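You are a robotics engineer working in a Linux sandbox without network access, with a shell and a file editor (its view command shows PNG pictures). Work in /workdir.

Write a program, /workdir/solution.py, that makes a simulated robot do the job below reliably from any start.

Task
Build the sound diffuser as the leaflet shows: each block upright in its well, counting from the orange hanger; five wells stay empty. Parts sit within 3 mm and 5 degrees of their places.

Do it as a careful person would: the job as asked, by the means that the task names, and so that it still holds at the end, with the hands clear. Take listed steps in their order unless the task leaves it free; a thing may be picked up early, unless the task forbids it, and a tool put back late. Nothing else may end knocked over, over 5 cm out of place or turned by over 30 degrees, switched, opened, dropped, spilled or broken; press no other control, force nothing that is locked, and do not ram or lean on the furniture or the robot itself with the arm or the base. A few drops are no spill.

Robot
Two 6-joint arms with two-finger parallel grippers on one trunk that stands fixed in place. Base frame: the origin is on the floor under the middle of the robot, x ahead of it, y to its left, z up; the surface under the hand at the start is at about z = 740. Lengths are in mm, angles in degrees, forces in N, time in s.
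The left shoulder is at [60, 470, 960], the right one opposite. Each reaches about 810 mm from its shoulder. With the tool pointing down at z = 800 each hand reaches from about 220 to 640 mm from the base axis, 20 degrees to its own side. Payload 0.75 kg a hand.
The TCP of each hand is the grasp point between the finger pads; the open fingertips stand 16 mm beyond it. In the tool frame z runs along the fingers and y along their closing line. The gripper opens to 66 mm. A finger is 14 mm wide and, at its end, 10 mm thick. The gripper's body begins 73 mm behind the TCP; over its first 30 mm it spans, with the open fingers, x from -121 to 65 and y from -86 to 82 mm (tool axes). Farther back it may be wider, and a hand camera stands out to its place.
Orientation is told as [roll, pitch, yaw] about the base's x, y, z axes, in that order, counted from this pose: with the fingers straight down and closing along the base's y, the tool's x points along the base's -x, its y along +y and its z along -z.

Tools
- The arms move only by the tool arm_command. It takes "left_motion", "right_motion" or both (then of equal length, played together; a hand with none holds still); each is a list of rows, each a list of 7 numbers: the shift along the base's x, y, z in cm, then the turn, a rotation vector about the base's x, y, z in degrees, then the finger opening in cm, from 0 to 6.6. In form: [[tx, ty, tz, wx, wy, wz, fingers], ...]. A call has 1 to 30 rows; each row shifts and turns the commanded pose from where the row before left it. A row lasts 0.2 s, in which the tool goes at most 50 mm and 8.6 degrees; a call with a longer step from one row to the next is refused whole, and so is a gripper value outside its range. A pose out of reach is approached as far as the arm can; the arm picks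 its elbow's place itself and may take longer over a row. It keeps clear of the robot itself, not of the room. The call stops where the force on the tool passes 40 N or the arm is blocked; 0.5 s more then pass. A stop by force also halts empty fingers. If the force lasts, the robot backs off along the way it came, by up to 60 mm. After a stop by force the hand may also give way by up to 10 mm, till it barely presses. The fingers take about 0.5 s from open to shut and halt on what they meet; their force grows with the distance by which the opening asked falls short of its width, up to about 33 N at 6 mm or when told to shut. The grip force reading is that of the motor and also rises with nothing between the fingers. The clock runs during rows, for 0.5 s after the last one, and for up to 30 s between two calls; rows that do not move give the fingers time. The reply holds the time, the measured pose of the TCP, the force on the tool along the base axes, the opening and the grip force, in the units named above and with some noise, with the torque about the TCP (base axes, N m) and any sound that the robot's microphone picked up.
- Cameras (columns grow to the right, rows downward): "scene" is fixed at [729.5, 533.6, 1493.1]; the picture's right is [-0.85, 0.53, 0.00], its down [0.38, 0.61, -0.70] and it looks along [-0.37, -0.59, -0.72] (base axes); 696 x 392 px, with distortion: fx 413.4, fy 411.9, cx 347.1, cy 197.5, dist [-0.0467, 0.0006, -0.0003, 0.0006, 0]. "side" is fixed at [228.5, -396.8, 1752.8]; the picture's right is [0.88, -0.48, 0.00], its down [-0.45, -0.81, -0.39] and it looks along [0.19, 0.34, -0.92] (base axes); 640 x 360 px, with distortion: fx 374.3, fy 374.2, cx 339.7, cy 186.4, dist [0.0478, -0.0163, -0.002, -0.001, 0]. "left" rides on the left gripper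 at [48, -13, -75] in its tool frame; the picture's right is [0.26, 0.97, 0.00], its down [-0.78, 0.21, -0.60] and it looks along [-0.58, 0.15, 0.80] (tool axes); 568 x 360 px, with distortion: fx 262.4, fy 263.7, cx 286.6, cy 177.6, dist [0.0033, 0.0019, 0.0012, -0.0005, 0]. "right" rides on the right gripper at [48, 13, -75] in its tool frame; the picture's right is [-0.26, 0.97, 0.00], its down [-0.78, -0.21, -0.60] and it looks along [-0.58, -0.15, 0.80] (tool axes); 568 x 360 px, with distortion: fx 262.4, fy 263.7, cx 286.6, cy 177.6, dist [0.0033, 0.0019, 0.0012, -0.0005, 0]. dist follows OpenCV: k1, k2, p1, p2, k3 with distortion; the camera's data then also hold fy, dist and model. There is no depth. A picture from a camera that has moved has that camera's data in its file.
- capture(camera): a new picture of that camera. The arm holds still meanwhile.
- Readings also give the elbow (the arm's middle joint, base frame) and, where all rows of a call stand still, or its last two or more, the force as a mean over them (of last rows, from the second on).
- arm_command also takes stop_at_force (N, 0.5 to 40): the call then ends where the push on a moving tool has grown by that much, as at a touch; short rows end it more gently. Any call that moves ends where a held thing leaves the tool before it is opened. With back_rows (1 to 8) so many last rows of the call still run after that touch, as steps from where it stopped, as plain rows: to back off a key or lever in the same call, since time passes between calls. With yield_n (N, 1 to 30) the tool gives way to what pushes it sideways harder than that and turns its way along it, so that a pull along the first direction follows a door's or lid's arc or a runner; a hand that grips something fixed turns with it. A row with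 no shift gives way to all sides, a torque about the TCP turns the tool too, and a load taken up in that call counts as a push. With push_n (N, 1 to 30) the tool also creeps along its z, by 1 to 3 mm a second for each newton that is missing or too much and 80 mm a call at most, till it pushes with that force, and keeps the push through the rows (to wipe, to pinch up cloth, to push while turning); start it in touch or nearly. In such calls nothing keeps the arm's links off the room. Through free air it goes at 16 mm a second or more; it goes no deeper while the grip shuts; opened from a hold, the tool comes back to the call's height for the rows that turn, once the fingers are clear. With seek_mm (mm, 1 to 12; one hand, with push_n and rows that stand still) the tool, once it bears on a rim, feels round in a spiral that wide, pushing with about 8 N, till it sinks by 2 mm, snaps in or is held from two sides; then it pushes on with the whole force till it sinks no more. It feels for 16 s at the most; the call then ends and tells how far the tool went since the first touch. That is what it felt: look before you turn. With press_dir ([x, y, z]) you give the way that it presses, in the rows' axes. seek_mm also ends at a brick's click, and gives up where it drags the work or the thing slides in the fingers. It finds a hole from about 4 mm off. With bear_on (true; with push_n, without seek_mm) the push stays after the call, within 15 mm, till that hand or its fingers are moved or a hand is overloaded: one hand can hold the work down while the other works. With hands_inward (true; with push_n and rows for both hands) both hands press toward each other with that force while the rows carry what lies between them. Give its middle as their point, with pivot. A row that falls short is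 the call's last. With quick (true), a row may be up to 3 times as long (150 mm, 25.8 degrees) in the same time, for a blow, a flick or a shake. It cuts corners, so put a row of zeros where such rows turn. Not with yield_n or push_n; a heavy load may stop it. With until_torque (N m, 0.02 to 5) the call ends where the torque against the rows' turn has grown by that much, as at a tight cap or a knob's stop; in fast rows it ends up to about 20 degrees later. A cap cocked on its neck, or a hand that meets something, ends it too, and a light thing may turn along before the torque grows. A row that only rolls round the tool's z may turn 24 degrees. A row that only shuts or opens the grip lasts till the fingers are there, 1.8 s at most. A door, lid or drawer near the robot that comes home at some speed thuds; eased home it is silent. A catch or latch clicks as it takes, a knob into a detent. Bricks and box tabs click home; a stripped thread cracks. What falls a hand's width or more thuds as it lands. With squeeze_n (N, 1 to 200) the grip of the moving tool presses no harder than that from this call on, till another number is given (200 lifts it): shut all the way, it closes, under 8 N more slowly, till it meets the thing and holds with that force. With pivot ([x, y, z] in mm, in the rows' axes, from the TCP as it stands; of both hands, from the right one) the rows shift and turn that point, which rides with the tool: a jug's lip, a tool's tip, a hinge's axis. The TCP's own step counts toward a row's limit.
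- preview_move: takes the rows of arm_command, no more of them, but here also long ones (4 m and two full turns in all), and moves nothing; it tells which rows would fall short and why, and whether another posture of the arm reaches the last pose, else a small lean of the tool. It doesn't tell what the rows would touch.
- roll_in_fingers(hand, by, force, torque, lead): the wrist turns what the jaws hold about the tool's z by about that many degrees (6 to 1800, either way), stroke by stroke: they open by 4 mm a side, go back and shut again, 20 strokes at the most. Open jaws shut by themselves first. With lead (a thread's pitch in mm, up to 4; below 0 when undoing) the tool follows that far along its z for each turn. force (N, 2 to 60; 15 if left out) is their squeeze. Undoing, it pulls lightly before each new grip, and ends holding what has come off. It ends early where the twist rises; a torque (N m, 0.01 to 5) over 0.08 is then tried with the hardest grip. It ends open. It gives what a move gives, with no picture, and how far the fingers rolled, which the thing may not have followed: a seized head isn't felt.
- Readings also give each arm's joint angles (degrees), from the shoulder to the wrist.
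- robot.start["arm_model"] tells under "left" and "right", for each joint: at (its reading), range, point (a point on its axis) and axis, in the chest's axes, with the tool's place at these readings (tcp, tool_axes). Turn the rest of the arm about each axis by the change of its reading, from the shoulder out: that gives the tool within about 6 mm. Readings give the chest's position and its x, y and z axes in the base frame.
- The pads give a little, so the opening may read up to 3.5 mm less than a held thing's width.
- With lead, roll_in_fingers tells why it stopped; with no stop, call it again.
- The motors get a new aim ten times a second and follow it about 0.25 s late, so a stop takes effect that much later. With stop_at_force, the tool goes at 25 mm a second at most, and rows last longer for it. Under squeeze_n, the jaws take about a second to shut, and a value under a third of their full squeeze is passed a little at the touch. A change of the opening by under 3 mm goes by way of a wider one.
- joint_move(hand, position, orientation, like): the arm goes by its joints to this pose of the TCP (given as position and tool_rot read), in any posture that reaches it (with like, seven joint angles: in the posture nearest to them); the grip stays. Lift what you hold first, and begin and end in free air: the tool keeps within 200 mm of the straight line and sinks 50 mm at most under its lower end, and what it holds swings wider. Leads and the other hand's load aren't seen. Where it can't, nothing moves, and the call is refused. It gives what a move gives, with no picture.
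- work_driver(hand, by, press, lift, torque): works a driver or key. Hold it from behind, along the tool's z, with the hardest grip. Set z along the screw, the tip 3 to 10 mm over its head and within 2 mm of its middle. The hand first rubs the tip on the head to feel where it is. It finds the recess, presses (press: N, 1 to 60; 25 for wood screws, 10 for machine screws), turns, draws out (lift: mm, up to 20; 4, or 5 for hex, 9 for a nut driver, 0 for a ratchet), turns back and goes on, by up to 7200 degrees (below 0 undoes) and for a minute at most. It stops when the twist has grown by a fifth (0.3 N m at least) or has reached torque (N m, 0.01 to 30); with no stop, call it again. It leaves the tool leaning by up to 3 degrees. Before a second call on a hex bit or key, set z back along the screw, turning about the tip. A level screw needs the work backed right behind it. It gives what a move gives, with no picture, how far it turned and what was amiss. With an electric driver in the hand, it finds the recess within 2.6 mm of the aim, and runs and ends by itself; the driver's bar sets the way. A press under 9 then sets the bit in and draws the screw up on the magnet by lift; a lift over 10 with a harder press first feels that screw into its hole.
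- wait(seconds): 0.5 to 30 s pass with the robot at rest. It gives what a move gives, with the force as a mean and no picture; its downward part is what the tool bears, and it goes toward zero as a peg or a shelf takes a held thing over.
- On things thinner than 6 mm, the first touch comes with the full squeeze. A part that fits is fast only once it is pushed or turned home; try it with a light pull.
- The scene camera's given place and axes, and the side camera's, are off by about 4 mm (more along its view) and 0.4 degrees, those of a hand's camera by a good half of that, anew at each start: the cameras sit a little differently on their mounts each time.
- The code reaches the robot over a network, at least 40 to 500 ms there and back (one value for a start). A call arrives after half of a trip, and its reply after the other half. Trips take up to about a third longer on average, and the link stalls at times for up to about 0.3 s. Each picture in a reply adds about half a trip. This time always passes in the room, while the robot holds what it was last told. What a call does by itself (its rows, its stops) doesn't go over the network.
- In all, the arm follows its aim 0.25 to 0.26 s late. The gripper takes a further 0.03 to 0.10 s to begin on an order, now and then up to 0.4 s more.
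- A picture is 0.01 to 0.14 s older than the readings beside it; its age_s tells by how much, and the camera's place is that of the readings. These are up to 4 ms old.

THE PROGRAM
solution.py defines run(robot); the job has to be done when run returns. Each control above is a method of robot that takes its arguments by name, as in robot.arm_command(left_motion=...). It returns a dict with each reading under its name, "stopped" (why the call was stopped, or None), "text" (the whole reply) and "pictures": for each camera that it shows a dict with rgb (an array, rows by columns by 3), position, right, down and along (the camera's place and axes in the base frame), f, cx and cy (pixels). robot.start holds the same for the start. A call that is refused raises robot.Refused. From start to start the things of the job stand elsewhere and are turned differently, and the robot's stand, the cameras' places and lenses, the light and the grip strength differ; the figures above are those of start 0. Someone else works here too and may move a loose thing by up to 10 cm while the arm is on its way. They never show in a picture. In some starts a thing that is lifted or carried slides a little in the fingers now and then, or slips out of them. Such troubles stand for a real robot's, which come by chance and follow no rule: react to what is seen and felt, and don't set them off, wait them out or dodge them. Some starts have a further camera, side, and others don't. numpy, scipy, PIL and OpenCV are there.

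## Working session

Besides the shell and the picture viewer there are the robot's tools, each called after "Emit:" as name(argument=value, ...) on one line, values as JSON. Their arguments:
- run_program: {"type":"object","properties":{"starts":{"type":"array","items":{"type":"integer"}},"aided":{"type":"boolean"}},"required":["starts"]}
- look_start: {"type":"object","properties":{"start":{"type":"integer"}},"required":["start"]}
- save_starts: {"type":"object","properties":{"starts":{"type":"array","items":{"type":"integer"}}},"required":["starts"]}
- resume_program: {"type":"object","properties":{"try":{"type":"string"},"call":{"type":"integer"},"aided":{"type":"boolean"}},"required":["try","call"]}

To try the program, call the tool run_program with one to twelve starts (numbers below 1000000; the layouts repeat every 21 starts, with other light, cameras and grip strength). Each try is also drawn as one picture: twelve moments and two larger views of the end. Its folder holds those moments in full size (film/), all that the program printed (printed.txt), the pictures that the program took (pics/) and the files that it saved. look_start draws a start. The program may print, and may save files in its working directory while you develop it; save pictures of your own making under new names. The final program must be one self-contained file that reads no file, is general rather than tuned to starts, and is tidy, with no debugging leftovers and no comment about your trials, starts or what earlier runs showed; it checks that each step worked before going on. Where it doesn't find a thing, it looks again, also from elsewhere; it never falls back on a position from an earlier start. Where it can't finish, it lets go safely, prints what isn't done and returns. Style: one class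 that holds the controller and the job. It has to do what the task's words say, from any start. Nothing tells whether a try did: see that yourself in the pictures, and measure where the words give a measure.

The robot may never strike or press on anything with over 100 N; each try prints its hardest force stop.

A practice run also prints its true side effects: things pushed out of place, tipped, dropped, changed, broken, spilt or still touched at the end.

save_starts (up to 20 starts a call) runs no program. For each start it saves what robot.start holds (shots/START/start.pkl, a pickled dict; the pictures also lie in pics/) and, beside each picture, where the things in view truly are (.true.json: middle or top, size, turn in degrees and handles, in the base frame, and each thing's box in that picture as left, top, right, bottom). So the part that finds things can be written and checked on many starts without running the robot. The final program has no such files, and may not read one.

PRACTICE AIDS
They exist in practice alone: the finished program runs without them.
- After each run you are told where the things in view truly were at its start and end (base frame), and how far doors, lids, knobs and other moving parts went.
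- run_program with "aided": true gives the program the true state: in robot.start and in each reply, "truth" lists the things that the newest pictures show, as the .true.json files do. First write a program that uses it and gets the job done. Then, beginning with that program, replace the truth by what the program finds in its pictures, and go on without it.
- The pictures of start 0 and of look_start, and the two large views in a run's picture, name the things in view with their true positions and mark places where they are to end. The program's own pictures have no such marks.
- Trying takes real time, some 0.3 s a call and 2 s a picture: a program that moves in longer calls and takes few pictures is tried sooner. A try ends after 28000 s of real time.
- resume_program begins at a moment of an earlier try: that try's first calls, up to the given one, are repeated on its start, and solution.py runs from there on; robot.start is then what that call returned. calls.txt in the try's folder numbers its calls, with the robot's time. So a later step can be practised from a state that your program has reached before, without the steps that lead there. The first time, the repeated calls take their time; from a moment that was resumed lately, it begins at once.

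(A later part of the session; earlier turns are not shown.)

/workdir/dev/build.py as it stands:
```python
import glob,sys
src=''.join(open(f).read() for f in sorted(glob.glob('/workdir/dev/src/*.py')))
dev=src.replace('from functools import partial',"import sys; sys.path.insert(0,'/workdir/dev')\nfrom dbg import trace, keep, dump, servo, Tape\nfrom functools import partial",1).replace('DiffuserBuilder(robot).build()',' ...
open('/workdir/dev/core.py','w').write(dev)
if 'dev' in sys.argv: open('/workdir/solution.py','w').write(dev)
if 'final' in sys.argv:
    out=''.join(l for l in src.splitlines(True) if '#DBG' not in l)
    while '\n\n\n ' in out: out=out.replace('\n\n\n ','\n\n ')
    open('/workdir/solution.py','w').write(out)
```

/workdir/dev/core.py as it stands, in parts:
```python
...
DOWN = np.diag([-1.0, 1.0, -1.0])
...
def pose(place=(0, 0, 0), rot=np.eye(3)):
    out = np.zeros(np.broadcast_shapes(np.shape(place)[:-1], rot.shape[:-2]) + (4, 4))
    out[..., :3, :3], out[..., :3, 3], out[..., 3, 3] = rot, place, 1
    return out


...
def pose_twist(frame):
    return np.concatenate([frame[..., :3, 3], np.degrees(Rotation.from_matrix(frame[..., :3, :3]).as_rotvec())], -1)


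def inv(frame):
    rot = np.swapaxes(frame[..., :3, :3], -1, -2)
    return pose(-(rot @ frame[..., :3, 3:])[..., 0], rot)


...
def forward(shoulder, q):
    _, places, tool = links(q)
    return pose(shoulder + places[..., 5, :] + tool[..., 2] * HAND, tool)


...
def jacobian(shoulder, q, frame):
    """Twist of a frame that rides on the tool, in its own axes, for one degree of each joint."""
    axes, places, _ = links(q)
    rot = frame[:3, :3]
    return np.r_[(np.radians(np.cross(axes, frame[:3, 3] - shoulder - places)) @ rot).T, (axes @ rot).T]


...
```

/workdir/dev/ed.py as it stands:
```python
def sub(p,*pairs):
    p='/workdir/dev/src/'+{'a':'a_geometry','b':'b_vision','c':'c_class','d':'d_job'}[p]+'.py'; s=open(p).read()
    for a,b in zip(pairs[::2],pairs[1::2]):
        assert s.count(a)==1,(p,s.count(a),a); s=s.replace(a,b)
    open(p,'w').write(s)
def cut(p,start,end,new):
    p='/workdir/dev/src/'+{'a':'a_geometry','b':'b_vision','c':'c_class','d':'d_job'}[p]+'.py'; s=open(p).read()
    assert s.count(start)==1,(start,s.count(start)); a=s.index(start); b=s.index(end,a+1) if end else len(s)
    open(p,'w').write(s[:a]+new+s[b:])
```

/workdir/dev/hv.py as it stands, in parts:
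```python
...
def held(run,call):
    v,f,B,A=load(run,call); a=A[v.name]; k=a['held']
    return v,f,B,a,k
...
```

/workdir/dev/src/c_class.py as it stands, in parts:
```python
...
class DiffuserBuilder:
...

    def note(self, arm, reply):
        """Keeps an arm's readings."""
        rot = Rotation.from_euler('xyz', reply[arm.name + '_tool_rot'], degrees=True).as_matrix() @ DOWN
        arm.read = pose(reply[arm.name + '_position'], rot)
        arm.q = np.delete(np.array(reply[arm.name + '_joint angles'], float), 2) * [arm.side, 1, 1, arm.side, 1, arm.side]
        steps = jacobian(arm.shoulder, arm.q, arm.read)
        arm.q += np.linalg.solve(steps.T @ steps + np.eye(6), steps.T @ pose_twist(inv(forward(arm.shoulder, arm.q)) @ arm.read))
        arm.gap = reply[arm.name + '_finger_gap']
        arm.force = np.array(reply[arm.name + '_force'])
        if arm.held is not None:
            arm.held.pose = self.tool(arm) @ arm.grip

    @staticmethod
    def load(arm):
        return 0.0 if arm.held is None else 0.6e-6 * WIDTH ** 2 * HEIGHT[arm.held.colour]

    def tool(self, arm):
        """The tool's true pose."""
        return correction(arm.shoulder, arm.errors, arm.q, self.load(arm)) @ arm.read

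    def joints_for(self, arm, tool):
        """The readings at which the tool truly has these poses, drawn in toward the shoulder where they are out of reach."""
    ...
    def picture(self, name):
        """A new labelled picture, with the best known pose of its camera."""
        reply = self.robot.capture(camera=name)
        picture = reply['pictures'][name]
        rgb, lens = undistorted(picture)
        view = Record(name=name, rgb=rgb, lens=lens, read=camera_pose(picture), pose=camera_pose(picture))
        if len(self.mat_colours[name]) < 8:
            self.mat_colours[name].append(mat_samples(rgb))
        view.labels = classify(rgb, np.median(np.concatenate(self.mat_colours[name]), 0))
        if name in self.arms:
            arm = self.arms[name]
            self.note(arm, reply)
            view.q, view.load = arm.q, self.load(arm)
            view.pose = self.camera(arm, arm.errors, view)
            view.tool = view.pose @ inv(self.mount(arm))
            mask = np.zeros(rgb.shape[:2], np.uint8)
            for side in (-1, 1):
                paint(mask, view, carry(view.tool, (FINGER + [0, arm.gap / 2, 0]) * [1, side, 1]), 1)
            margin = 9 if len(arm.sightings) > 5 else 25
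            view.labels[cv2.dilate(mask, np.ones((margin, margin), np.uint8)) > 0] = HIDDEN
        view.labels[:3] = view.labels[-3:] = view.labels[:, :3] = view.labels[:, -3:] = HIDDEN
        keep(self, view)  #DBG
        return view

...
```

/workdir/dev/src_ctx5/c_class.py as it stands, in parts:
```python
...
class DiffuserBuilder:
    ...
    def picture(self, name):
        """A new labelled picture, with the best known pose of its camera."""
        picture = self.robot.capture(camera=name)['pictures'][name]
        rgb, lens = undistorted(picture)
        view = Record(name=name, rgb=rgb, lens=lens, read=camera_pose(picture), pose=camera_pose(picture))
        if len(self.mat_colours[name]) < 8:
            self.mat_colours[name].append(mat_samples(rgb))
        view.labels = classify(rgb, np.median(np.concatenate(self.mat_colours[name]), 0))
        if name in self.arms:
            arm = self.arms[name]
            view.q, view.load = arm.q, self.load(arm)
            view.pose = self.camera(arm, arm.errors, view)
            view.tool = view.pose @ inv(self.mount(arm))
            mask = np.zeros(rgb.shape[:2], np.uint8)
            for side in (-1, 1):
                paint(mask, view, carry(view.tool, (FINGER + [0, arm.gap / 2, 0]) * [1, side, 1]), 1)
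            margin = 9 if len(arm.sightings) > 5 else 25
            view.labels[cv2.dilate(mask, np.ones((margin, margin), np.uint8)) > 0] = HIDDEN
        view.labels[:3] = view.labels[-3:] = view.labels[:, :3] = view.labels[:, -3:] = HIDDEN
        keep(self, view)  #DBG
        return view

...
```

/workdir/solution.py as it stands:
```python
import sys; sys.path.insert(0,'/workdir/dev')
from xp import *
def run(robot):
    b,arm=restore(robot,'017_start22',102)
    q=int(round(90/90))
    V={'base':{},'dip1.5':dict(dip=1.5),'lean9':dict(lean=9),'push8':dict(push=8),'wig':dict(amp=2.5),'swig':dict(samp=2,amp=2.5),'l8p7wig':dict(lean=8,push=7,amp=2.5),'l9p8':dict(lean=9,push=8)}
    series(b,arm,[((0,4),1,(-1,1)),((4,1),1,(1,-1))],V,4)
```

Emit:
resume_program(try="017_start22", call=102)

```text
start 22: the program crashed; ended at 239 s after 2 calls; force stops 0; side effects: block yellow is still touched; picture: runs/018_start22/film.png
truly, at the start (base frame, mm): diffuser block middle [338.0, 325.0, 780.0], turned 42.0 degrees; diffuser block middle [562.0, -198.0, 767.0], turned 90.0 degrees; diffuser block middle [443.0, -170.0, 792.0], turned 62.0 degrees; diffuser block middle [296.0, -38.0, 755.0], turned 8.0 degrees; diffuser block middle [429.0, 266.0, 755.0], turned 141.0 degrees; diffuser block middle [646.0, -226.0, 792.0], turned -37.0 degrees; diffuser block middle [618.0, 302.0, 780.0], turned -142.0 degrees; diffuser block middle [488.0, -281.0, 767.0], turned 21.0 degrees; diffuser block middle [343.0, -281.0, 792.0], turned -35.0 degrees; diffuser block middle [645.0, -366.0, 767.0], turned -128.0 degrees; diffuser block middle [314.0, 123.0, 755.0], turned 13.0 degrees; diffuser block middle [549.0, 290.0, 780.0], turned 164.0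 degrees; diffuser block middle [669.0, 143.0, 780.0], turned 175.0 degrees; diffuser block middle [688.0, 224.0, 755.0], turned -96.0 degrees; diffuser block middle [534.0, -130.0, 767.0], turned -127.0 degrees; diffuser block middle [725.0, -294.0, 792.0], turned 68.0 degrees
truly, at the end (base frame, mm): diffuser block middle [338.0, 325.0, 780.0], turned 42.0 degrees; diffuser block middle [562.0, -198.0, 767.0], turned 90.0 degrees; diffuser block middle [443.0, -170.0, 792.0], turned 62.0 degrees; diffuser block middle [402.0, -114.0, 914.0], turned -100.0 degrees; diffuser block middle [429.0, 266.0, 755.0], turned 141.0 degrees; diffuser block middle [646.0, -226.0, 792.0], turned -37.0 degrees; diffuser block middle [618.0, 302.0, 780.0], turned -142.0 degrees; diffuser block middle [488.0, -281.0, 767.0], turned 21.0 degrees; diffuser block middle [343.0, -281.0, 792.0], turned -35.0 degrees; diffuser block middle [645.0, -366.0, 767.0], turned -128.0 degrees; diffuser block middle [314.0, 123.0, 755.0], turned 13.0 degrees; diffuser block middle [549.0, 290.0, 780.0], turned 164.0 degrees; diffuser block middle [669.0, 143.0, 780.0], turned 175.0 degrees; diffuser block middle [688.0, 224.0, 755.0], turned -96.0 degrees; diffuser block middle [534.0, -130.0, 767.0], turned -127.0 degrees; diffuser block middle [725.0, -294.0, 792.0], turned 68.0 degrees
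Traceback (most recent call last):
  File "solution.py", line 7, in run
    series(b,arm,[((0,4),1,(-1,1)),((4,1),1,(1,-1))],V,4)
    ~~~~~~^^^^^^^^^^^^^^^^^^^^^^^^^^^^^^^^^^^^^^^^^^^^^^^
  File "/workdir/dev/xp.py", line 41, in series
    if i%4==0: b.locate_frame(arm); b.travel(arm,b.above(arm,b.entry(move,0,0,0)))
               ~~~~~~~~~~~~~~^^^^^
  File "/workdir/dev/core.py", line 953, in locate_frame
    view = self.look_at(arm, self.frame[:3, 3], yaw * arm.side, tilt, 930 if attempt < 2 else 1020, across * arm.side)
  File "/workdir/dev/core.py", line 853, in look_at
    return self.picture(arm.name)
           ~~~~~~~~~~~~^^^^^^^^^^
  File "/workdir/dev/core.py", line 822, in picture
    self.note(arm, reply)
    ~~~~~~~~~^^^^^^^^^^^^
  File "/workdir/dev/core.py", line 648, in note
    rot = Rotation.from_euler('xyz', reply[arm.name + '_tool_rot'], degrees=True).as_matrix() @ DOWN
                                     ~~~~~^^^^^^^^^^^^^^^^^^^^^^^^
KeyError: 'right_tool_rot'
```

```bash
cd /workdir/dev && python - <<'E'
from ed import *
sub('c',"""        reply = self.robot.capture(camera=name)
        picture = reply['pictures'][name]
""","""        picture = self.robot.capture(camera=name)['pictures'][name]
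""","""            self.note(arm, reply)
            view.q, view.load""","""            self.note_pose(arm, view.read @ inv(arm.mount))
            view.q, view.load""")
cut('c',"    def note(self, arm, reply):","    @staticmethod\n    def load",'''    def note(self, arm, reply):
        """Keeps an arm's readings."""
        arm.gap = reply[arm.name + '_finger_gap']
        arm.force = np.array(reply[arm.name + '_force'])
        arm.q = np.delete(np.array(reply[arm.name + '_joint angles'], float), 2) * [arm.side, 1, 1, arm.side, 1, arm.side]
        rot = Rotation.from_euler('xyz', reply[arm.name + '_tool_rot'], degrees=True).as_matrix() @ DOWN
        self.note_pose(arm, pose(reply[arm.name + '_position'], rot))

    def note_pose(self, arm, read):
        """Keeps the tool's pose as it is read, and sharpens the joint angles with it."""
        steps = jacobian(arm.shoulder, arm.q, read)
        arm.q = arm.q + np.linalg.solve(steps.T @ steps + np.eye(6), steps.T @ pose_twist(inv(forward(arm.shoulder, arm.q)) @ read))
        arm.read = read
        if arm.held is not None:
            arm.held.pose = self.tool(arm) @ arm.grip

''')
E
python build.py
```

```text
(no output)
```

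Emit:
resume_program(try="017_start22", call=102)

```text
start 22: the program ran to its end; ended at 1630 s after 793 calls; force stops 0; side effects: block yellow is still touched; picture: runs/019_start22/film.png
truly, at the start (base frame, mm): diffuser block middle [338.0, 325.0, 780.0], turned 42.0 degrees; diffuser block middle [562.0, -198.0, 767.0], turned 90.0 degrees; diffuser block middle [443.0, -170.0, 792.0], turned 62.0 degrees; diffuser block middle [296.0, -38.0, 755.0], turned 8.0 degrees; diffuser block middle [429.0, 266.0, 755.0], turned 141.0 degrees; diffuser block middle [646.0, -226.0, 792.0], turned -37.0 degrees; diffuser block middle [618.0, 302.0, 780.0], turned -142.0 degrees; diffuser block middle [488.0, -281.0, 767.0], turned 21.0 degrees; diffuser block middle [343.0, -281.0, 792.0], turned -35.0 degrees; diffuser block middle [645.0, -366.0, 767.0], turned -128.0 degrees; diffuser block middle [314.0, 123.0, 755.0], turned 13.0 degrees; diffuser block middle [549.0, 290.0, 780.0], turned 164.0 degrees; diffuser block middle [669.0, 143.0, 780.0], turned 175.0 degrees; diffuser block middle [688.0, 224.0, 755.0], turned -96.0 degrees; diffuser block middle [534.0, -130.0, 767.0], turned -127.0 degrees; diffuser block middle [725.0, -294.0, 792.0], turned 68.0 degrees
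truly, at the end (base frame, mm): diffuser block middle [338.0, 325.0, 780.0], turned 42.0 degrees; diffuser block middle [562.0, -198.0, 767.0], turned 90.0 degrees; diffuser block middle [443.0, -170.0, 792.0], turned 62.0 degrees; diffuser block middle [382.0, 57.0, 802.0], turned 2.0 degrees; diffuser block middle [429.0, 266.0, 755.0], turned 141.0 degrees; diffuser block middle [646.0, -226.0, 792.0], turned -37.0 degrees; diffuser block middle [618.0, 302.0, 780.0], turned -142.0 degrees; diffuser block middle [488.0, -281.0, 767.0], turned 21.0 degrees; diffuser block middle [343.0, -281.0, 792.0], turned -35.0 degrees; diffuser block middle [645.0, -366.0, 767.0], turned -128.0 degrees; diffuser block middle [314.0, 123.0, 755.0], turned 13.0 degrees; diffuser block middle [549.0, 290.0, 780.0], turned 164.0 degrees; diffuser block middle [669.0, 143.0, 780.0], turned 175.0 degrees; diffuser block middle [688.0, 224.0, 755.0], turned -96.0 degrees; diffuser block middle [534.0, -130.0, 767.0], turned -127.0 degrees; diffuser block middle [725.0, -294.0, 792.0], turned 68.0 degrees
base           {(0, 4): 'FF2-', (4, 1): 'F222'}
dip1.5         {(0, 4): '2F2-', (4, 1): '2222'}
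lean9          {(0, 4): '1FFF', (4, 1): '2F22'}
push8          {(0, 4): '21FF', (4, 1): '222F'}
wig            {(0, 4): 'F-1-', (4, 1): '111F'}
swig           {(0, 4): '12-1', (4, 1): '0F20'}
l8p7wig        {(0, 4): 'F1F-', (4, 1): '1111'}
l9p8           {(0, 4): 'uuFF', (4, 1): 'FF2F'}
```

```bash
cd /workdir/dev; cat > xs.py <<'E'
import sys,re
line=''
for l in open(f'/workdir/runs/{sys.argv[1]}/out.txt'):
    w=l.split()
    if len(w)<2: continue
    if w[1]=='XP': line='%4s '%w[0]+' '.join(w[2:]).ljust(17); last=''
    m=re.search(r'back \[(.*?)\] depth (\S+) rot \[(.*?)\] F \[(.*?)\]',l)
    if m and w[1]!='low':
        s='%s %4.1f %4.1f d%4.1f y%4.1f F%2.0f |'%(w[1][:2],*map(float,m[1].split()),float(m[2]),float(m[3].split()[2]),float(m[4].split()[2]))
        if w[1] in('hover','aim','dip'): last=s
        else: line+=last+s; last=''
    if w[1]=='RES': print(w[-1],line+last)
E
python xs.py 019_start22 | sort -k3,5 -s | cut -c1-210
```

```text
F  108 (0, 4) base      di  1.8  2.1 d 3.2 y-0.3 F 2 |sl  1.2 -0.6 d 3.2 y-0.7 F 2 |do  1.4 -0.8 d 3.6 y-0.7 F 6 |do  1.4 -0.7 d 4.1 y-0.6 F11 |
F  317 (0, 4) base      di  4.0  0.4 d 2.9 y-0.2 F 4 |sl  4.4 -0.0 d 2.8 y-0.5 F 5 |do  4.7 -0.2 d 3.2 y-0.4 F 8 |
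2  519 (0, 4) base      di  1.5  3.0 d 3.1 y-0.3 F 4 |sl -1.2 -0.2 d 3.6 y-0.5 F 2 |do -0.5 -0.5 d 5.4 y-0.6 F 4 |do -0.0 -0.2 d 8.6 y-0.6 F 4 |up -0.4 -0.4 d 8.7 y-0.0 F 2 |
-  719 (0, 4) base      ho  0.1  6.2 d 2.7 y-0.3 F 2 |
2  120 (0, 4) dip1.5    di  1.8  1.5 d 1.8 y-0.3 F 3 |sl -0.8 -0.7 d 4.9 y-0.6 F 3 |do -0.5 -0.9 d 5.4 y-0.7 F 4 |do -0.4 -0.2 d 9.1 y-0.7 F 5 |up -0.7 -0.9 d 8.2 y 0.0 F 2 |
F  329 (0, 4) dip1.5    di  3.6  0.2 d 2.8 y 0.2 F 2 |sl  3.0 -0.2 d 3.1 y-0.3 F 3 |do  3.2 -0.3 d 3.3 y-0.3 F 7 |do  4.2 -0.5 d 3.9 y-0.4 F13 |
2  531 (0, 4) dip1.5    di  1.7  3.0 d 3.2 y-0.3 F 3 |sl -0.5 -0.5 d 4.6 y-0.6 F 3 |do -0.4 -0.5 d 5.9 y-0.6 F 5 |do  0.0 -0.3 d 7.3 y-0.6 F 6 |up -0.4 -0.9 d 8.8 y 0.1 F 2 |
-  724 (0, 4) dip1.5    ho -0.0  4.8 d 0.6 y-0.1 F 0 |
F  187 (0, 4) l8p7wig   di  4.7 -0.0 d 4.1 y-0.3 F 3 |sl  4.6 -0.2 d 4.7 y-0.9 F 5 |do  5.2 -0.9 d 4.8 y-1.3 F 7 |
1  391 (0, 4) l8p7wig   di  2.6  0.2 d 3.1 y-0.3 F 3 |sl  2.3 -1.2 d 3.4 y-1.1 F 3 |do  1.5 -1.0 d 7.3 y-1.7 F 4 |up  0.8 -1.1 d 6.2 y-0.1 F 1 |
F  591 (0, 4) l8p7wig   di  4.4  0.2 d 1.3 y-0.2 F 3 |sl  3.6 -0.4 d 4.1 y-0.9 F 2 |do  3.9 -0.5 d 5.2 y-1.4 F 8 |
-  778 (0, 4) l8p7wig   ho  1.0  4.5 d 1.1 y-0.4 F-0 |
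u  199 (0, 4) l9p8      di  2.7  1.1 d 1.9 y-0.5 F 2 |sl -0.3 -0.3 d 4.9 y-1.1 F 3 |do  0.2 -0.0 d 6.5 y-1.1 F 4 |do  0.3  0.3 d 8.4 y-1.2 F 4 |up  0.5 -1.0 d 1.0 y 0.2 F 6 |
u  404 (0, 4) l9p8      di  3.4  0.9 d 2.4 y-0.4 F 3 |sl  0.3 -1.2 d 5.3 y-1.0 F 3 |do  0.6 -1.1 d 6.3 y-1.0 F 3 |do  1.2 -1.1 d 8.1 y-1.1 F 5 |up  0.7 -1.4 d 5.3 y 0.1 F 2 |
F  604 (0, 4) l9p8      di  3.9  0.1 d 2.6 y-0.4 F 2 |sl  2.5 -0.4 d 4.5 y-1.0 F 2 |do  2.7 -0.1 d 5.7 y-1.1 F 6 |do  3.1 -0.2 d 5.8 y-1.0 F 8 |
F  783 (0, 4) l9p8      di  1.8  3.6 d 1.8 y-0.3 F 1 |sl -0.8 -0.1 d 3.3 y-0.9 F 1 |do -0.9  0.5 d 5.9 y-0.9 F 4 |do  0.2 -0.1 d 6.3 y-1.0 F 5 |do  1.1 -0.1 d 7.0 y-0.9 F 8 |
1  132 (0, 4) lean9     di  2.2  1.1 d 2.5 y-0.3 F 3 |sl  0.1 -0.4 d 5.0 y-0.7 F 3 |do  0.0  0.1 d 8.2 y-0.7 F 4 |up -0.4 -1.0 d 7.4 y 0.2 F 2 |
F  343 (0, 4) lean9     di  1.4  1.9 d 2.5 y-0.1 F 1 |sl  0.6 -0.0 d 2.3 y-0.5 F 1 |do  1.2 -0.2 d 2.6 y-0.4 F 3 |do  2.6  0.2 d 5.5 y-0.5 F 7 |do  3.2  0.1 d 5.9 y-0.5 F10 |
F  543 (0, 4) lean9     di  3.9 -0.3 d 4.0 y-0.0 F 1 |sl  3.5 -0.1 d 5.3 y-0.5 F 3 |do  3.8 -0.2 d 5.5 y-0.6 F 7 |do  4.5 -0.3 d 5.7 y-0.6 F10 |
F  730 (0, 4) lean9     di  1.2  1.9 d 1.9 y-0.1 F 3 |sl  0.5 -0.2 d 2.2 y-0.4 F 2 |do  2.1 -0.4 d 2.8 y-0.4 F 4 |do  3.7  0.1 d 5.5 y-0.5 F 6 |do  4.1  0.1 d 6.0 y-0.5 F10 |
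2  143 (0, 4) push8     di  2.4  2.3 d 2.3 y-0.3 F 3 |sl -0.2 -0.9 d 3.9 y-0.9 F 3 |do  0.3 -0.9 d 5.1 y-1.0 F 6 |do -0.0 -0.3 d10.5 y-1.0 F 5 |up -0.2 -1.1 d 6.6 y-0.0 F 2 |
1  356 (0, 4) push8     di  1.8  1.5 d 3.7 y-0.2 F 4 |sl -0.2 -0.1 d 4.9 y-0.8 F 4 |do -0.5  0.4 d 9.3 y-0.8 F 4 |up -0.5 -0.6 d 7.7 y 0.0 F 3 |
F  557 (0, 4) push8     di  2.0  1.7 d 1.9 y 0.1 F 2 |sl  1.0 -1.1 d 2.2 y-0.8 F 2 |do  2.1 -1.4 d 2.6 y-0.8 F 4 |do  3.3 -1.7 d 3.9 y-0.8 F 8 |
F  743 (0, 4) push8     di  3.3  0.5 d 2.9 y-0.2 F 3 |sl  3.6 -0.6 d 3.3 y-0.9 F 5 |do  3.9 -0.6 d 3.4 y-1.0 F 8 |
1  174 (0, 4) swig      di  2.4  1.0 d 3.1 y-0.3 F 2 |sl  0.2 -0.3 d 5.7 y-1.1 F 3 |do -0.2  0.2 d11.0 y-1.1 F-0 |up -0.3 -0.5 d 7.6 y 0.1 F 2 |
2  377 (0, 4) swig      di  1.1  2.3 d 2.1 y-0.0 F 1 |sl -0.3 -0.6 d 3.5 y-0.8 F 2 |do  0.6 -0.4 d 4.4 y-1.2 F 4 |do  0.8 -0.4 d12.0 y-0.9 F 5 |up -0.8 -1.1 d 8.8 y-0.1 F 2 |
-  586 (0, 4) swig      ho -1.0  5.7 d-0.2 y 0.1 F 1 |
1  766 (0, 4) swig      di  2.4  0.8 d 2.7 y-0.5 F 3 |sl  1.7 -0.8 d 3.6 y-1.4 F 5 |do  1.0 -0.4 d10.8 y-1.4 F 3 |up -0.5 -0.8 d 7.4 y 0.0 F 2 |
F  159 (0, 4) wig       di  3.7 -0.1 d 2.3 y-0.1 F 2 |sl  3.7 -0.7 d 3.1 y-0.5 F 4 |do  4.8 -0.8 d 3.7 y-1.0 F 9 |
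-  371 (0, 4) wig       ho  1.6  4.8 d-0.7 y-0.3 F 1 |
1  574 (0, 4) wig       di  1.6  2.4 d 3.0 y-0.4 F 3 |sl -0.5 -0.4 d 3.4 y-0.6 F 3 |do -0.0 -0.0 d 8.6 y-1.1 F 3 |up -0.8 -0.6 d 8.5 y 0.2 F 1 |
-  760 (0, 4) wig       ho  0.9  4.6 d-0.3 y-0.2 F 0 |
F  217 (4, 1) base      di  1.6  2.3 d 2.4 y 0.1 F 3 |sl  0.8  1.5 d 2.7 y 0.6 F 3 |do  0.8  1.8 d 3.0 y 0.7 F 7 |do  0.6  1.8 d 3.4 y 0.7 F11 |
2  422 (4, 1) base      di  2.2  2.2 d 2.6 y 0.3 F 3 |sl  1.6 -0.1 d 4.8 y 0.3 F 2 |do  1.7  0.0 d 6.8 y 0.3 F 5 |do  1.6  0.1 d 7.5 y 0.6 F 4 |up  1.1 -0.5 d 9.8 y 0.1 F 3 |
2  620 (4, 1) base      di  2.0  2.1 d 2.3 y 0.1 F 3 |sl  1.0 -0.4 d 3.8 y 0.5 F 2 |do  1.2 -0.1 d 6.0 y 0.6 F 5 |do  1.4  0.1 d 8.2 y 0.5 F 5 |up  0.5  0.5 d 9.0 y-0.0 F 3 |
2  802 (4, 1) base      di  1.5  2.1 d 3.0 y 0.0 F 3 |sl  0.9 -0.1 d 4.7 y 0.5 F 2 |do  0.9  0.5 d 6.4 y 0.7 F 5 |do  1.6  0.9 d 8.8 y 0.7 F 4 |up  0.2  0.9 d 9.0 y 0.3 F 3 |
2  230 (4, 1) dip1.5    di  1.9  1.3 d 1.9 y 0.0 F 3 |sl  0.9 -0.5 d 3.1 y 0.5 F 2 |do  1.4 -0.2 d 6.5 y 0.6 F 3 |do  1.6  0.0 d 8.7 y 0.5 F 4 |up  0.5  0.2 d 7.6 y 0.2 F 2 |
2  435 (4, 1) dip1.5    di  2.4  1.8 d 0.9 y 0.3 F 4 |sl  1.1 -0.2 d 2.2 y 0.6 F 3 |do  1.2  0.0 d 3.9 y 0.6 F 6 |do  1.7  0.5 d 8.3 y 0.6 F 5 |up  1.0  0.4 d 9.1 y 0.2 F 1 |
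2  632 (4, 1) dip1.5    di  1.8  2.4 d 1.1 y-0.0 F 3 |sl  0.6  0.2 d 2.3 y 0.5 F 2 |do  1.2  0.1 d 5.7 y 0.5 F 4 |do  1.3  0.6 d 7.7 y 0.6 F 5 |up  0.5  0.1 d 9.6 y 0.1 F 1 |
2  815 (4, 1) dip1.5    di  1.6  2.0 d 2.1 y-0.0 F 2 |sl  0.8  0.0 d 3.5 y 0.3 F 3 |do  1.0 -0.0 d 5.2 y 0.5 F 4 |do  1.4  0.5 d 9.0 y 0.5 F 5 |up  0.6  0.5 d 8.6 y 0.4 F 2 |
1  289 (4, 1) l8p7wig   di  2.4  2.6 d 2.1 y 0.0 F 3 |sl  1.6 -0.3 d 3.6 y 0.7 F 3 |do  2.6 -1.3 d10.0 y 0.5 F 4 |up  1.1 -1.4 d 9.4 y 0.2 F 3 |
1  494 (4, 1) l8p7wig   di  2.2  2.4 d 2.6 y-0.1 F 3 |sl  1.8 -0.3 d 4.0 y 0.6 F 2 |do  2.8 -1.3 d11.4 y 0.7 F 2 |up  1.5 -1.9 d 9.0 y 0.6 F 4 |
1  694 (4, 1) l8p7wig   di  2.1  3.4 d 2.0 y-0.1 F 3 |sl  0.5 -0.2 d 3.7 y 0.4 F 3 |do  2.3 -1.1 d11.1 y 0.3 F 2 |up  1.2 -2.0 d10.8 y 0.0 F 3 |
1  874 (4, 1) l8p7wig   di  1.9  2.0 d 2.2 y-0.1 F 3 |sl  2.1 -0.3 d 3.7 y 0.7 F 4 |do  3.1 -0.6 d11.5 y 0.4 F 3 |up  1.8 -1.6 d 9.8 y 0.1 F 3 |
F  300 (4, 1) l9p8      di  1.8  1.9 d 1.9 y 0.2 F 3 |sl  1.6 -0.5 d 3.0 y 0.9 F 3 |do  1.7 -0.2 d 4.7 y 1.2 F 5 |do  1.8 -0.1 d 6.1 y 1.1 F 8 |
F  504 (4, 1) l9p8      di  2.6  2.6 d 1.9 y-0.2 F 3 |sl  1.4  0.6 d 2.0 y 0.6 F 4 |do  2.1 -0.4 d 5.1 y 0.6 F 5 |do  2.1 -0.3 d 5.5 y 0.7 F 8 |
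2  703 (4, 1) l9p8      di  2.2  2.2 d 1.9 y-0.0 F 3 |sl  1.1 -0.9 d 2.9 y 0.6 F 4 |do  1.5 -1.8 d 6.6 y 0.8 F 5 |do  1.9 -1.3 d 9.2 y 0.9 F 4 |up  0.8 -1.6 d10.1 y 0.1 F 4 |
F  885 (4, 1) l9p8      di  2.0  2.2 d 2.2 y-0.0 F 4 |sl  2.0 -0.4 d 3.2 y 0.8 F 3 |do  2.2 -0.6 d 5.7 y 0.9 F 5 |do  2.2 -0.6 d 6.0 y 0.9 F 7 |do  2.2 -0.3 d 6.2 y 0.9 F11 |
2  241 (4, 1) lean9     di  3.0  3.4 d 2.7 y 0.1 F 4 |sl  1.2  0.5 d 2.9 y 0.6 F 2 |do  1.8  0.2 d 6.6 y 0.7 F 4 |do  1.9  0.6 d 8.5 y 0.7 F 5 |up  0.5  0.4 d 8.9 y 0.2 F 2 |
F  446 (4, 1) lean9     di  2.1  2.3 d 2.5 y-0.0 F 3 |sl  1.5  0.1 d 3.4 y 0.4 F 3 |do  2.0  0.5 d 7.0 y 0.5 F 5 |
2  644 (4, 1) lean9     di  2.0  2.4 d 2.1 y 0.2 F 3 |sl  0.9  0.5 d 2.1 y 0.7 F 4 |do  1.5 -0.1 d 5.9 y 0.7 F 4 |do  1.9  0.6 d 8.7 y 0.8 F 5 |up  0.7 -0.3 d10.9 y 0.1 F 0 |
2  827 (4, 1) lean9     di  1.7  1.7 d 2.2 y 0.1 F 3 |sl  1.1 -0.3 d 2.9 y 0.5 F 2 |do  1.5  0.4 d 5.3 y 0.6 F 4 |do  1.8  0.7 d 8.0 y 0.7 F 5 |up  0.4  0.9 d 8.2 y 0.2 F 2 |
2  251 (4, 1) push8     di  1.9  1.8 d 2.3 y 0.1 F 3 |sl  1.0 -0.3 d 3.8 y 0.7 F 3 |do  1.2 -0.0 d 6.2 y 0.7 F 4 |do  1.2  0.2 d 7.7 y 0.9 F 5 |up  0.5 -0.0 d 8.7 y-0.1 F 2 |
2  456 (4, 1) push8     di  1.8  1.3 d 3.1 y 0.1 F 4 |sl  1.4 -0.1 d 3.3 y 0.9 F 3 |do  1.4 -0.1 d 3.6 y 0.8 F 6 |do  1.7  0.4 d 8.6 y 0.8 F 5 |up  0.9  0.2 d 8.6 y 0.2 F 3 |
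2  655 (4, 1) push8     di  1.8  1.6 d 3.2 y 0.1 F 3 |sl  0.9 -0.6 d 3.6 y 0.4 F 4 |do  0.7 -0.4 d 3.8 y 0.7 F 6 |do  1.4  0.1 d 9.6 y 0.7 F 6 |up  0.5  0.4 d 9.8 y 0.3 F 1 |
F  840 (4, 1) push8     di  1.9  1.9 d 2.4 y-0.1 F 3 |sl  0.8 -0.2 d 3.4 y 0.7 F 3 |do  0.9  0.0 d 4.2 y 0.7 F 7 |
0  279 (4, 1) swig      di  1.2  1.9 d 2.6 y-0.0 F 3 |sl  2.7 -1.2 d 9.4 y 0.6 F-1 |up  1.3 -0.7 d 8.8 y 0.4 F 4 |
F  484 (4, 1) swig      di  1.8  3.6 d 2.7 y-0.1 F 4 |sl  1.6  1.2 d 3.2 y-0.0 F 6 |do  1.6  2.3 d 3.3 y 0.1 F 6 |do  1.5  4.0 d 3.6 y 0.3 F12 |
2  681 (4, 1) swig      di  1.4  2.3 d 2.5 y 0.1 F 3 |sl  1.3  1.4 d 2.7 y 0.1 F 3 |do  0.7  1.1 d 3.8 y 0.2 F 7 |do  1.1  0.5 d11.5 y 0.7 F 4 |up  0.5  0.1 d10.6 y-0.1 F 0 |
0  864 (4, 1) swig      di  2.2  2.7 d 2.9 y-0.2 F 4 |sl  3.0 -1.2 d10.5 y 0.4 F 0 |up  1.6 -1.1 d10.1 y 0.3 F 4 |
1  268 (4, 1) wig       di  2.3  0.9 d 3.0 y-0.1 F 3 |sl  1.2 -0.3 d 4.2 y 0.3 F 2 |do  2.5 -0.2 d11.1 y 0.3 F 1 |up  1.0 -0.6 d10.2 y 0.3 F 3 |
1  472 (4, 1) wig       di  2.0  1.4 d 2.6 y 0.1 F 3 |sl  1.2 -0.5 d 3.7 y 0.4 F 4 |do  2.7 -1.3 d11.2 y 0.2 F 2 |up  1.5 -1.5 d 9.9 y 0.2 F 3 |
1  671 (4, 1) wig       di  2.5  2.3 d 2.7 y-0.1 F 4 |sl  1.0  0.1 d 3.3 y 0.4 F 3 |do  2.7 -1.2 d10.8 y 0.4 F 1 |up  1.3 -0.8 d10.6 y 0.3 F 4 |
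F  853 (4, 1) wig       di  1.1  2.8 d 2.0 y 0.1 F 4 |sl  1.0  2.3 d 2.6 y 0.7 F 3 |do  0.6  4.0 d 3.0 y 0.2 F 7 |
```

```bash
cd /workdir/dev; wc -l src/*; cat src/a_geometry.py; cat build.py; cat ed.py
```

```text
  277 src/a_geometry.py
  339 src/b_vision.py
  470 src/c_class.py
  379 src/d_job.py
 1465 total
"""Builds the sound diffuser: twenty blocks go upright into the wells of the frame, as the leaflet shows.

Each arm is calibrated on the frame's lattice with its own camera, so all places are known relative to the frame.
Lengths are in mm and angles in degrees; poses are 4 x 4 matrices.
"""
from functools import partial
from itertools import product
from types import SimpleNamespace as Record

import cv2
import numpy as np
from scipy.ndimage import gaussian_filter1d
from scipy.optimize import least_squares
from scipy.spatial.transform import Rotation

# The job: colours in the leaflet's order, and its plan from above, the hanger's row first.
HEIGHT = {'yellow': 30.0, 'red': 55.0, 'blue': 80.0, 'black': 105.0}
PLAN = (('blue', None, 'red', 'black', 'yellow'),
        ('yellow', 'black', 'blue', None, 'red'),
        ('black', 'red', None, 'yellow', 'blue'),
        (None, 'blue', 'yellow', 'red', 'black'),
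        ('red', 'yellow', 'black', 'blue', None))
WELLS = {colour: [(row, line.index(colour)) for row, line in enumerate(PLAN)] for colour in HEIGHT}
WIDTH, ROUNDING, SHRINK = 38.0, 2.0, 0.2
PITCH, WALL, DEPTH = 42.2, 3.0, 11.0
TABLE, RIM = 740.0, 769.0

# Every body is a box known by its colour: the blocks, the frame, its hanger, and the robot's stand with room round it.
SIZE = {'white': (214, 214, 29), 'orange': (24, 42, 29), 'grey': (600, 1200, 160),
        **{colour: (WIDTH, WIDTH, height) for colour, height in HEIGHT.items()}}
FRAME_PARTS = {'white': (0, 0, -14.5), 'orange': (119, 0, -14.5)}
STAND = (-100, 0, 775)

# Hands and their loads travel above this height.
FLOOR = 880.0

# A block enters its well lowest corner first: how it leans, how far back from the well's corner it starts, how deep it dips.
LEAN, SET_BACK, DIP = 6.0, 2.2, 2.5

# How often the job is taken up again after a trouble.
TROUBLES = 16
TROUBLES = 7  #DBG

# The map of the table.
CELL = 4.0
GRID = np.stack(np.meshgrid(np.arange(200, 1000, CELL), np.arange(-700, 700, CELL), [TABLE], indexing='ij'), -1)[:, :, 0]

# The robot.
SIDE = {'left': -1, 'right': 1}
UPPER_ARM, FOREARM, HAND = np.array([60.0, 0.0, 300.0]), 300.0, 199.7
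REACH = 603.5
OPEN, AJAR, SHUT = 66.0, 54.0, 28.0
DOWN = np.diag([-1.0, 1.0, -1.0])
FINGER = np.array([(x, y, z) for z, xs, ys in ((16, (-5, 5), (0, 5)), (-35, (-18, 19), (0, 24)), (-55, (-20, 28), (0, 27)))
                   for x in xs for y in ys], float)
# For keeping clear: sections through a finger (z, x from, x to, thickness), and boxes round the rail, two cameras and the wrist.
FINGER_SECTIONS = ((16, -7, 7, 10), (0, -10, 10, 14), (-17, -14, 15, 19), (-35, -19, 20, 24), (-73, -24, 32, 28))
HAND_BOXES = (((-27, 27), (-88, 88), (-106, -71)), ((25, 66), (-29, 29), (-106, -71)),
              ((-124, -25), (-30, 30), (-160, -88)), ((-40, 40), (-48, 48), (-240, -100)))
# Spread of an arm's errors: joint offsets, bending per N m, place and lean of its foot, camera place and turn on its mount.
ERROR_SPREAD = np.r_[[4.0] * 6, [0.6] * 4, [12.0] * 3, [0.6] * 2, 2.0, 2.0, 5.0, [0.25] * 3]

# How far each soft joint's order must lead it: per N m of gravity, and against friction.
SAG = np.array([0, -0.21, -0.25, -0.75, -0.35, 0])
FRICTION = np.array([0.3, 0.7, 0.42, 0.13, 0.1, 0.32])

# Postures for looking at the frame: heading toward the other arm's side, tilt and height of the TCP.
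CALIBRATION = ((45, 0, 1010), (45, -18, 990), (0, 0, 960), (-30, 10, 930), (0, 30, 915), (20, -10, 910), (45, 35, 950),
               (45, 15, 905), (90, 30, 915), (90, 0, 960), (120, 0, 920), (70, -10, 905))

# Looks over the table: ahead of the frame, toward the arm's own side, heading toward the other side, tilt.
SURVEY = ((-150, 50, 15, 5), (-130, 130, 80, -5), (-150, 280, 0, 0), (-110, 330, -55, 0), (40, 300, -45, 0), (170, 330, 0, 0),
          (20, 250, 40, -10), (180, 130, 20, 5))

# Looks at the frame past a held block: heading, tilt and how far to the side of the picture the frame lies.
GLANCES = ((-10, 0, 0.62), (20, 0, 0.62), (90, 0, -0.62), (-35, 5, 0.62), (60, -10, -0.62))

# Looks down between the blocks in the frame: ahead of its middle, toward the arm's own side, heading and tilt.
INSPECTION = ((0, 0, 45, 0), (0, 0, 100, -10), (-42, -42, 150, -15), (42, 42, 150, -15))

# Grips that the planner weighs, and what it charges for setting a block down on the way or moving another one aside.
# A block that well tilted fingers grip askew turns square as they close, which brings far ones within reach.
TILTS = np.r_[-50:-20:10, -20:45:5, 45:63:2.5, 65, 70]
SKEWS = (0, -10, 10, -20, 20)
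RELAY_COST, BLOCKER_COST, SKEW_COST = 2.0, 2.6, 0.07

# Doubt about a block's pose along and about its own axes.
STANDING = (8, 8, 0.5, 0.01, 0.01, 15)
FALLEN = (8, 8, 8, 10, 10, 10)
GRIPPED = (4, 2, 2, 0.2, 0.3, 0.5)
HELD = (2, 0.3, 2, 0.2, 1.8, 0.3)
SEATED = (1.5, 1.5, 5, 3, 3, 2)

# The turns that leave a block as it is.
SYMMETRIES = np.array([[[cos, -sin * flip, 0, 0], [sin, cos * flip, 0, 0], [0, 0, flip, 0], [0, 0, 0, 1]]
                       for flip in (1, -1) for cos, sin in ((1, 0), (0, 1), (-1, 0), (0, -1))], float)

MAT, OTHER, HIDDEN = 0, 5, 6
LABEL = {colour: index + 1 for index, colour in enumerate(HEIGHT)}


# ---------------------------------------------------------------------------------------------------- geometry

def spin(axis, angle):
    """Rotation matrices about a coordinate axis."""
    angle = np.radians(angle)
    i, j = (axis + 1) % 3, (axis + 2) % 3
    rot = np.zeros(np.shape(angle) + (3, 3))
    rot[..., axis, axis] = 1
    rot[..., i, i] = rot[..., j, j] = np.cos(angle)
    rot[..., j, i] = np.sin(angle)
    rot[..., i, j] = -np.sin(angle)
    return rot


def pose(place=(0, 0, 0), rot=np.eye(3)):
    out = np.zeros(np.broadcast_shapes(np.shape(place)[:-1], rot.shape[:-2]) + (4, 4))
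    out[..., :3, :3], out[..., :3, 3], out[..., 3, 3] = rot, place, 1
    return out


def twist_pose(twist):
    """Pose from a shift and a rotation vector."""
    twist = np.asarray(twist, float)
    return pose(twist[..., :3], Rotation.from_rotvec(np.radians(twist[..., 3:])).as_matrix())


def pose_twist(frame):
    return np.concatenate([frame[..., :3, 3], np.degrees(Rotation.from_matrix(frame[..., :3, :3]).as_rotvec())], -1)


def inv(frame):
    rot = np.swapaxes(frame[..., :3, :3], -1, -2)
    return pose(-(rot @ frame[..., :3, 3:])[..., 0], rot)


def carry(frame, points):
    return np.asarray(points, float) @ np.swapaxes(frame[..., :3, :3], -1, -2) + frame[..., None, :3, 3]


def raised(frame, height):
    return pose(np.multiply.outer(height, (0, 0, 1))) @ frame


def tool_rot(yaw, tilt):
    """Fingers closing on a level line and leaning by tilt toward the heading yaw."""
    return spin(2, yaw) @ spin(1, -np.asarray(tilt, float)) @ DOWN


def between(start, end, share):
    """Poses on the straight way from start to end."""
    turn = Rotation.from_matrix(end[:3, :3] @ start[:3, :3].T).as_rotvec()
    return pose(start[:3, 3] + share[:, None] * (end[:3, 3] - start[:3, 3]),
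                Rotation.from_rotvec(share[:, None] * turn).as_matrix() @ start[:3, :3])


def eased(count):
    return (1 - np.cos(np.pi * np.arange(1, count + 1) / count)) / 2


def grasp(colour, tilt):
    """Pose of the tool in an upright block's frame, gripping its top above the next lower colour."""
    depth = 15.0 if colour == 'yellow' else 20.0
    cos, sin = np.cos(np.radians(tilt)), np.sin(np.radians(tilt))
    back = 7 * sin + np.clip(0.6 * (np.asarray(tilt) - 30), 0, 9)
    return pose(np.stack([-back, 0 * back, HEIGHT[colour] / 2 - depth + 16 * cos + 6 * abs(sin)], -1), tool_rot(0, tilt))


def heading(frame):
    return np.degrees(np.arctan2(frame[..., 1, 0], frame[..., 0, 0]))


def box_corners(half):
    return np.array(list(product((-1, 1), repeat=3))) * half


def half_size(colour):
    return np.array(SIZE[colour]) / 2


def corners_of(block):
    return carry(block.pose, box_corners(half_size(block.colour)))


def in_well(well, colour, quarter=0, corner=(0, 0), back=0.0, depth=DEPTH, lean=0.0):
    """Pose of a block on the frame, leaning over one lower corner that lies back from its place and depth under the rim."""
    toward = np.r_[corner, 0]
    tip = np.r_[(2 - np.array(well)) * PITCH + np.multiply(corner, WIDTH / 2 - back), -depth]
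    return (twist_pose(np.r_[tip, -lean * toward[1], lean * toward[0], 0])
            @ pose((0, 0, HEIGHT[colour] / 2) - toward * WIDTH / 2, spin(2, 90 * np.asarray(quarter))))


def hand_parts(opening):
    """The corners of convex bodies that enclose the hand, in the tool's frame."""
    rings = [[(x, opening / 2 + y, z) for x in xs for y in (0, thick)] for z, *xs, thick in FINGER_SECTIONS]
    finger = np.array([lower + upper for lower, upper in zip(rings, rings[1:])])
    return np.concatenate([finger, finger * [1, -1, 1], [list(product(*box)) for box in HAND_BOXES]])


def box_gaps(tools, parts, boxes, halves):
    """Gap between the hand at each of its poses and each box, at least."""
    local = inv(boxes) @ tools[:, None]
    gaps = np.full(local.shape[:2], 99.0)
    near = np.linalg.norm(local[..., :3, 3] - 80 * local[..., :3, 2], axis=-1) < 190 + np.linalg.norm(halves, axis=1)
    local, half = local[near], halves[near.nonzero()[1], None]
    points = carry(local, parts.swapaxes(0, 1).reshape(-1, 3)).reshape(len(local), 8, len(parts), 3)
    centre, extent = inv(local)[:, None, :3, 3], half @ abs(local[:, :3, :3])
    gaps[near] = np.max([points.min(1) - half, -half - points.max(1),
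                         parts.min(1) - centre - extent, centre - extent - parts.max(1)], axis=(0, 3)).min(1)
    return gaps


# -------------------------------------------------------------------------------------------------- kinematics

def links(q):
    """Joint axes and joint places relative to the shoulder, and the tool's rotation."""
    waist = spin(2, q[..., 0])
    upper = waist @ spin(1, q[..., 1])
    fore = upper @ spin(1, q[..., 2])
    rolled = fore @ spin(2, q[..., 3])
    tool = rolled @ spin(1, q[..., 4]) @ spin(2, q[..., 5])
    elbow = upper @ UPPER_ARM
    wrist = elbow + fore[..., 2] * FOREARM
    axes = np.stack([waist[..., 2], waist[..., 1], waist[..., 1], fore[..., 2], rolled[..., 1], tool[..., 2]], -2)
    return axes, np.stack([0 * elbow, 0 * elbow, elbow, wrist, wrist, wrist], -2), tool


def forward(shoulder, q):
    _, places, tool = links(q)
    return pose(shoulder + places[..., 5, :] + tool[..., 2] * HAND, tool)


def arm_angles(wrist):
    """Waist, shoulder and elbow angles for a place of the wrist relative to the shoulder, elbow up."""
    upper, kink = np.linalg.norm(UPPER_ARM), np.arctan2(UPPER_ARM[0], UPPER_ARM[2])
    bend = np.arccos(np.clip(((wrist ** 2).sum(-1) - upper ** 2 - FOREARM ** 2) / (2 * upper * FOREARM), -1, 1))
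    lean = np.arctan2(np.hypot(wrist[..., 0], wrist[..., 1]), wrist[..., 2])
    lean = lean - np.arctan2(FOREARM * np.sin(bend), upper + FOREARM * np.cos(bend))
    return np.degrees(np.stack([np.arctan2(wrist[..., 1], wrist[..., 0]), lean - kink, bend + kink], -1))


def backward(shoulder, tool):
    q = arm_angles(tool[..., :3, 3] - tool[..., :3, 2] * HAND - shoulder)
    rest = np.swapaxes(spin(2, q[..., 0]) @ spin(1, q[..., 1] + q[..., 2]), -1, -2) @ tool[..., :3, :3]
    wrist = [np.arctan2(rest[..., 1, 2], rest[..., 0, 2]), np.arccos(np.clip(rest[..., 2, 2], -1, 1)),
             np.arctan2(rest[..., 2, 1], -rest[..., 2, 0])]
    return np.concatenate([q, np.degrees(np.stack(wrist, -1))], -1)


def gravity(q, load=0.0):
    """Torque (N m) that the arm's weight and a load (kg) put on each joint."""
    axes, places, tool = links(q)
    elbow, wrist = places[..., 2, :], places[..., 3, :]
    masses = ((0.8, elbow / 2, 2), (0.75, 0.4 * elbow + 0.6 * wrist, 3), (0.9, wrist + tool @ [-15.0, 0, 90], 6),
              (np.asarray(load)[..., None], wrist + tool[..., 2] * HAND, 6))
    return sum(mass * (np.cross(centre[..., None, :] - places, [0, 0, -9.81e-3]) * axes).sum(-1) * (np.arange(6) < count)
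               for mass, centre, count in masses)


def joint_errors(errors, q, load):
    return errors[:6] + np.r_[0, errors[6:10], 0] * gravity(q + errors[:6], load)


def foot(shoulder, errors):
    return twist_pose(np.r_[shoulder + errors[10:13], errors[13:15], 0])


def correction(shoulder, errors, q, load):
    """What takes a pose as the motors read it to the true one."""
    return foot(shoulder, errors) @ forward(0, q + joint_errors(errors, q, load)) @ inv(forward(shoulder, q))


def jacobian(shoulder, q, frame):
    """Twist of a frame that rides on the tool, in its own axes, for one degree of each joint."""
    axes, places, _ = links(q)
    rot = frame[:3, :3]
    return np.r_[(np.radians(np.cross(axes, frame[:3, 3] - shoulder - places)) @ rot).T, (axes @ rot).T]
import glob,sys
src=''.join(open(f).read() for f in sorted(glob.glob('/workdir/dev/src/*.py')))
dev=src.replace('from functools import partial',"import sys; sys.path.insert(0,'/workdir/dev')\nfrom dbg import trace, keep, dump, servo, Tape\nfrom functools import partial",1).replace('DiffuserBuilder(robot).build()','DiffuserBuilder(Tape(robot)).build()')
open('/workdir/dev/core.py','w').write(dev)
if 'dev' in sys.argv: open('/workdir/solution.py','w').write(dev)
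if 'final' in sys.argv:
    out=''.join(l for l in src.splitlines(True) if '#DBG' not in l)
    while '\n\n\n ' in out: out=out.replace('\n\n\n ','\n\n ')
    open('/workdir/solution.py','w').write(out)
def sub(p,*pairs):
    p='/workdir/dev/src/'+{'a':'a_geometry','b':'b_vision','c':'c_class','d':'d_job'}[p]+'.py'; s=open(p).read()
    for a,b in zip(pairs[::2],pairs[1::2]):
        assert s.count(a)==1,(p,s.count(a),a); s=s.replace(a,b)
    open(p,'w').write(s)
def cut(p,start,end,new):
    p='/workdir/dev/src/'+{'a':'a_geometry','b':'b_vision','c':'c_class','d':'d_job'}[p]+'.py'; s=open(p).read()
    assert s.count(start)==1,(start,s.count(start)); a=s.index(start); b=s.index(end,a+1) if end else len(s)
    open(p,'w').write(s[:a]+new+s[b:])
```

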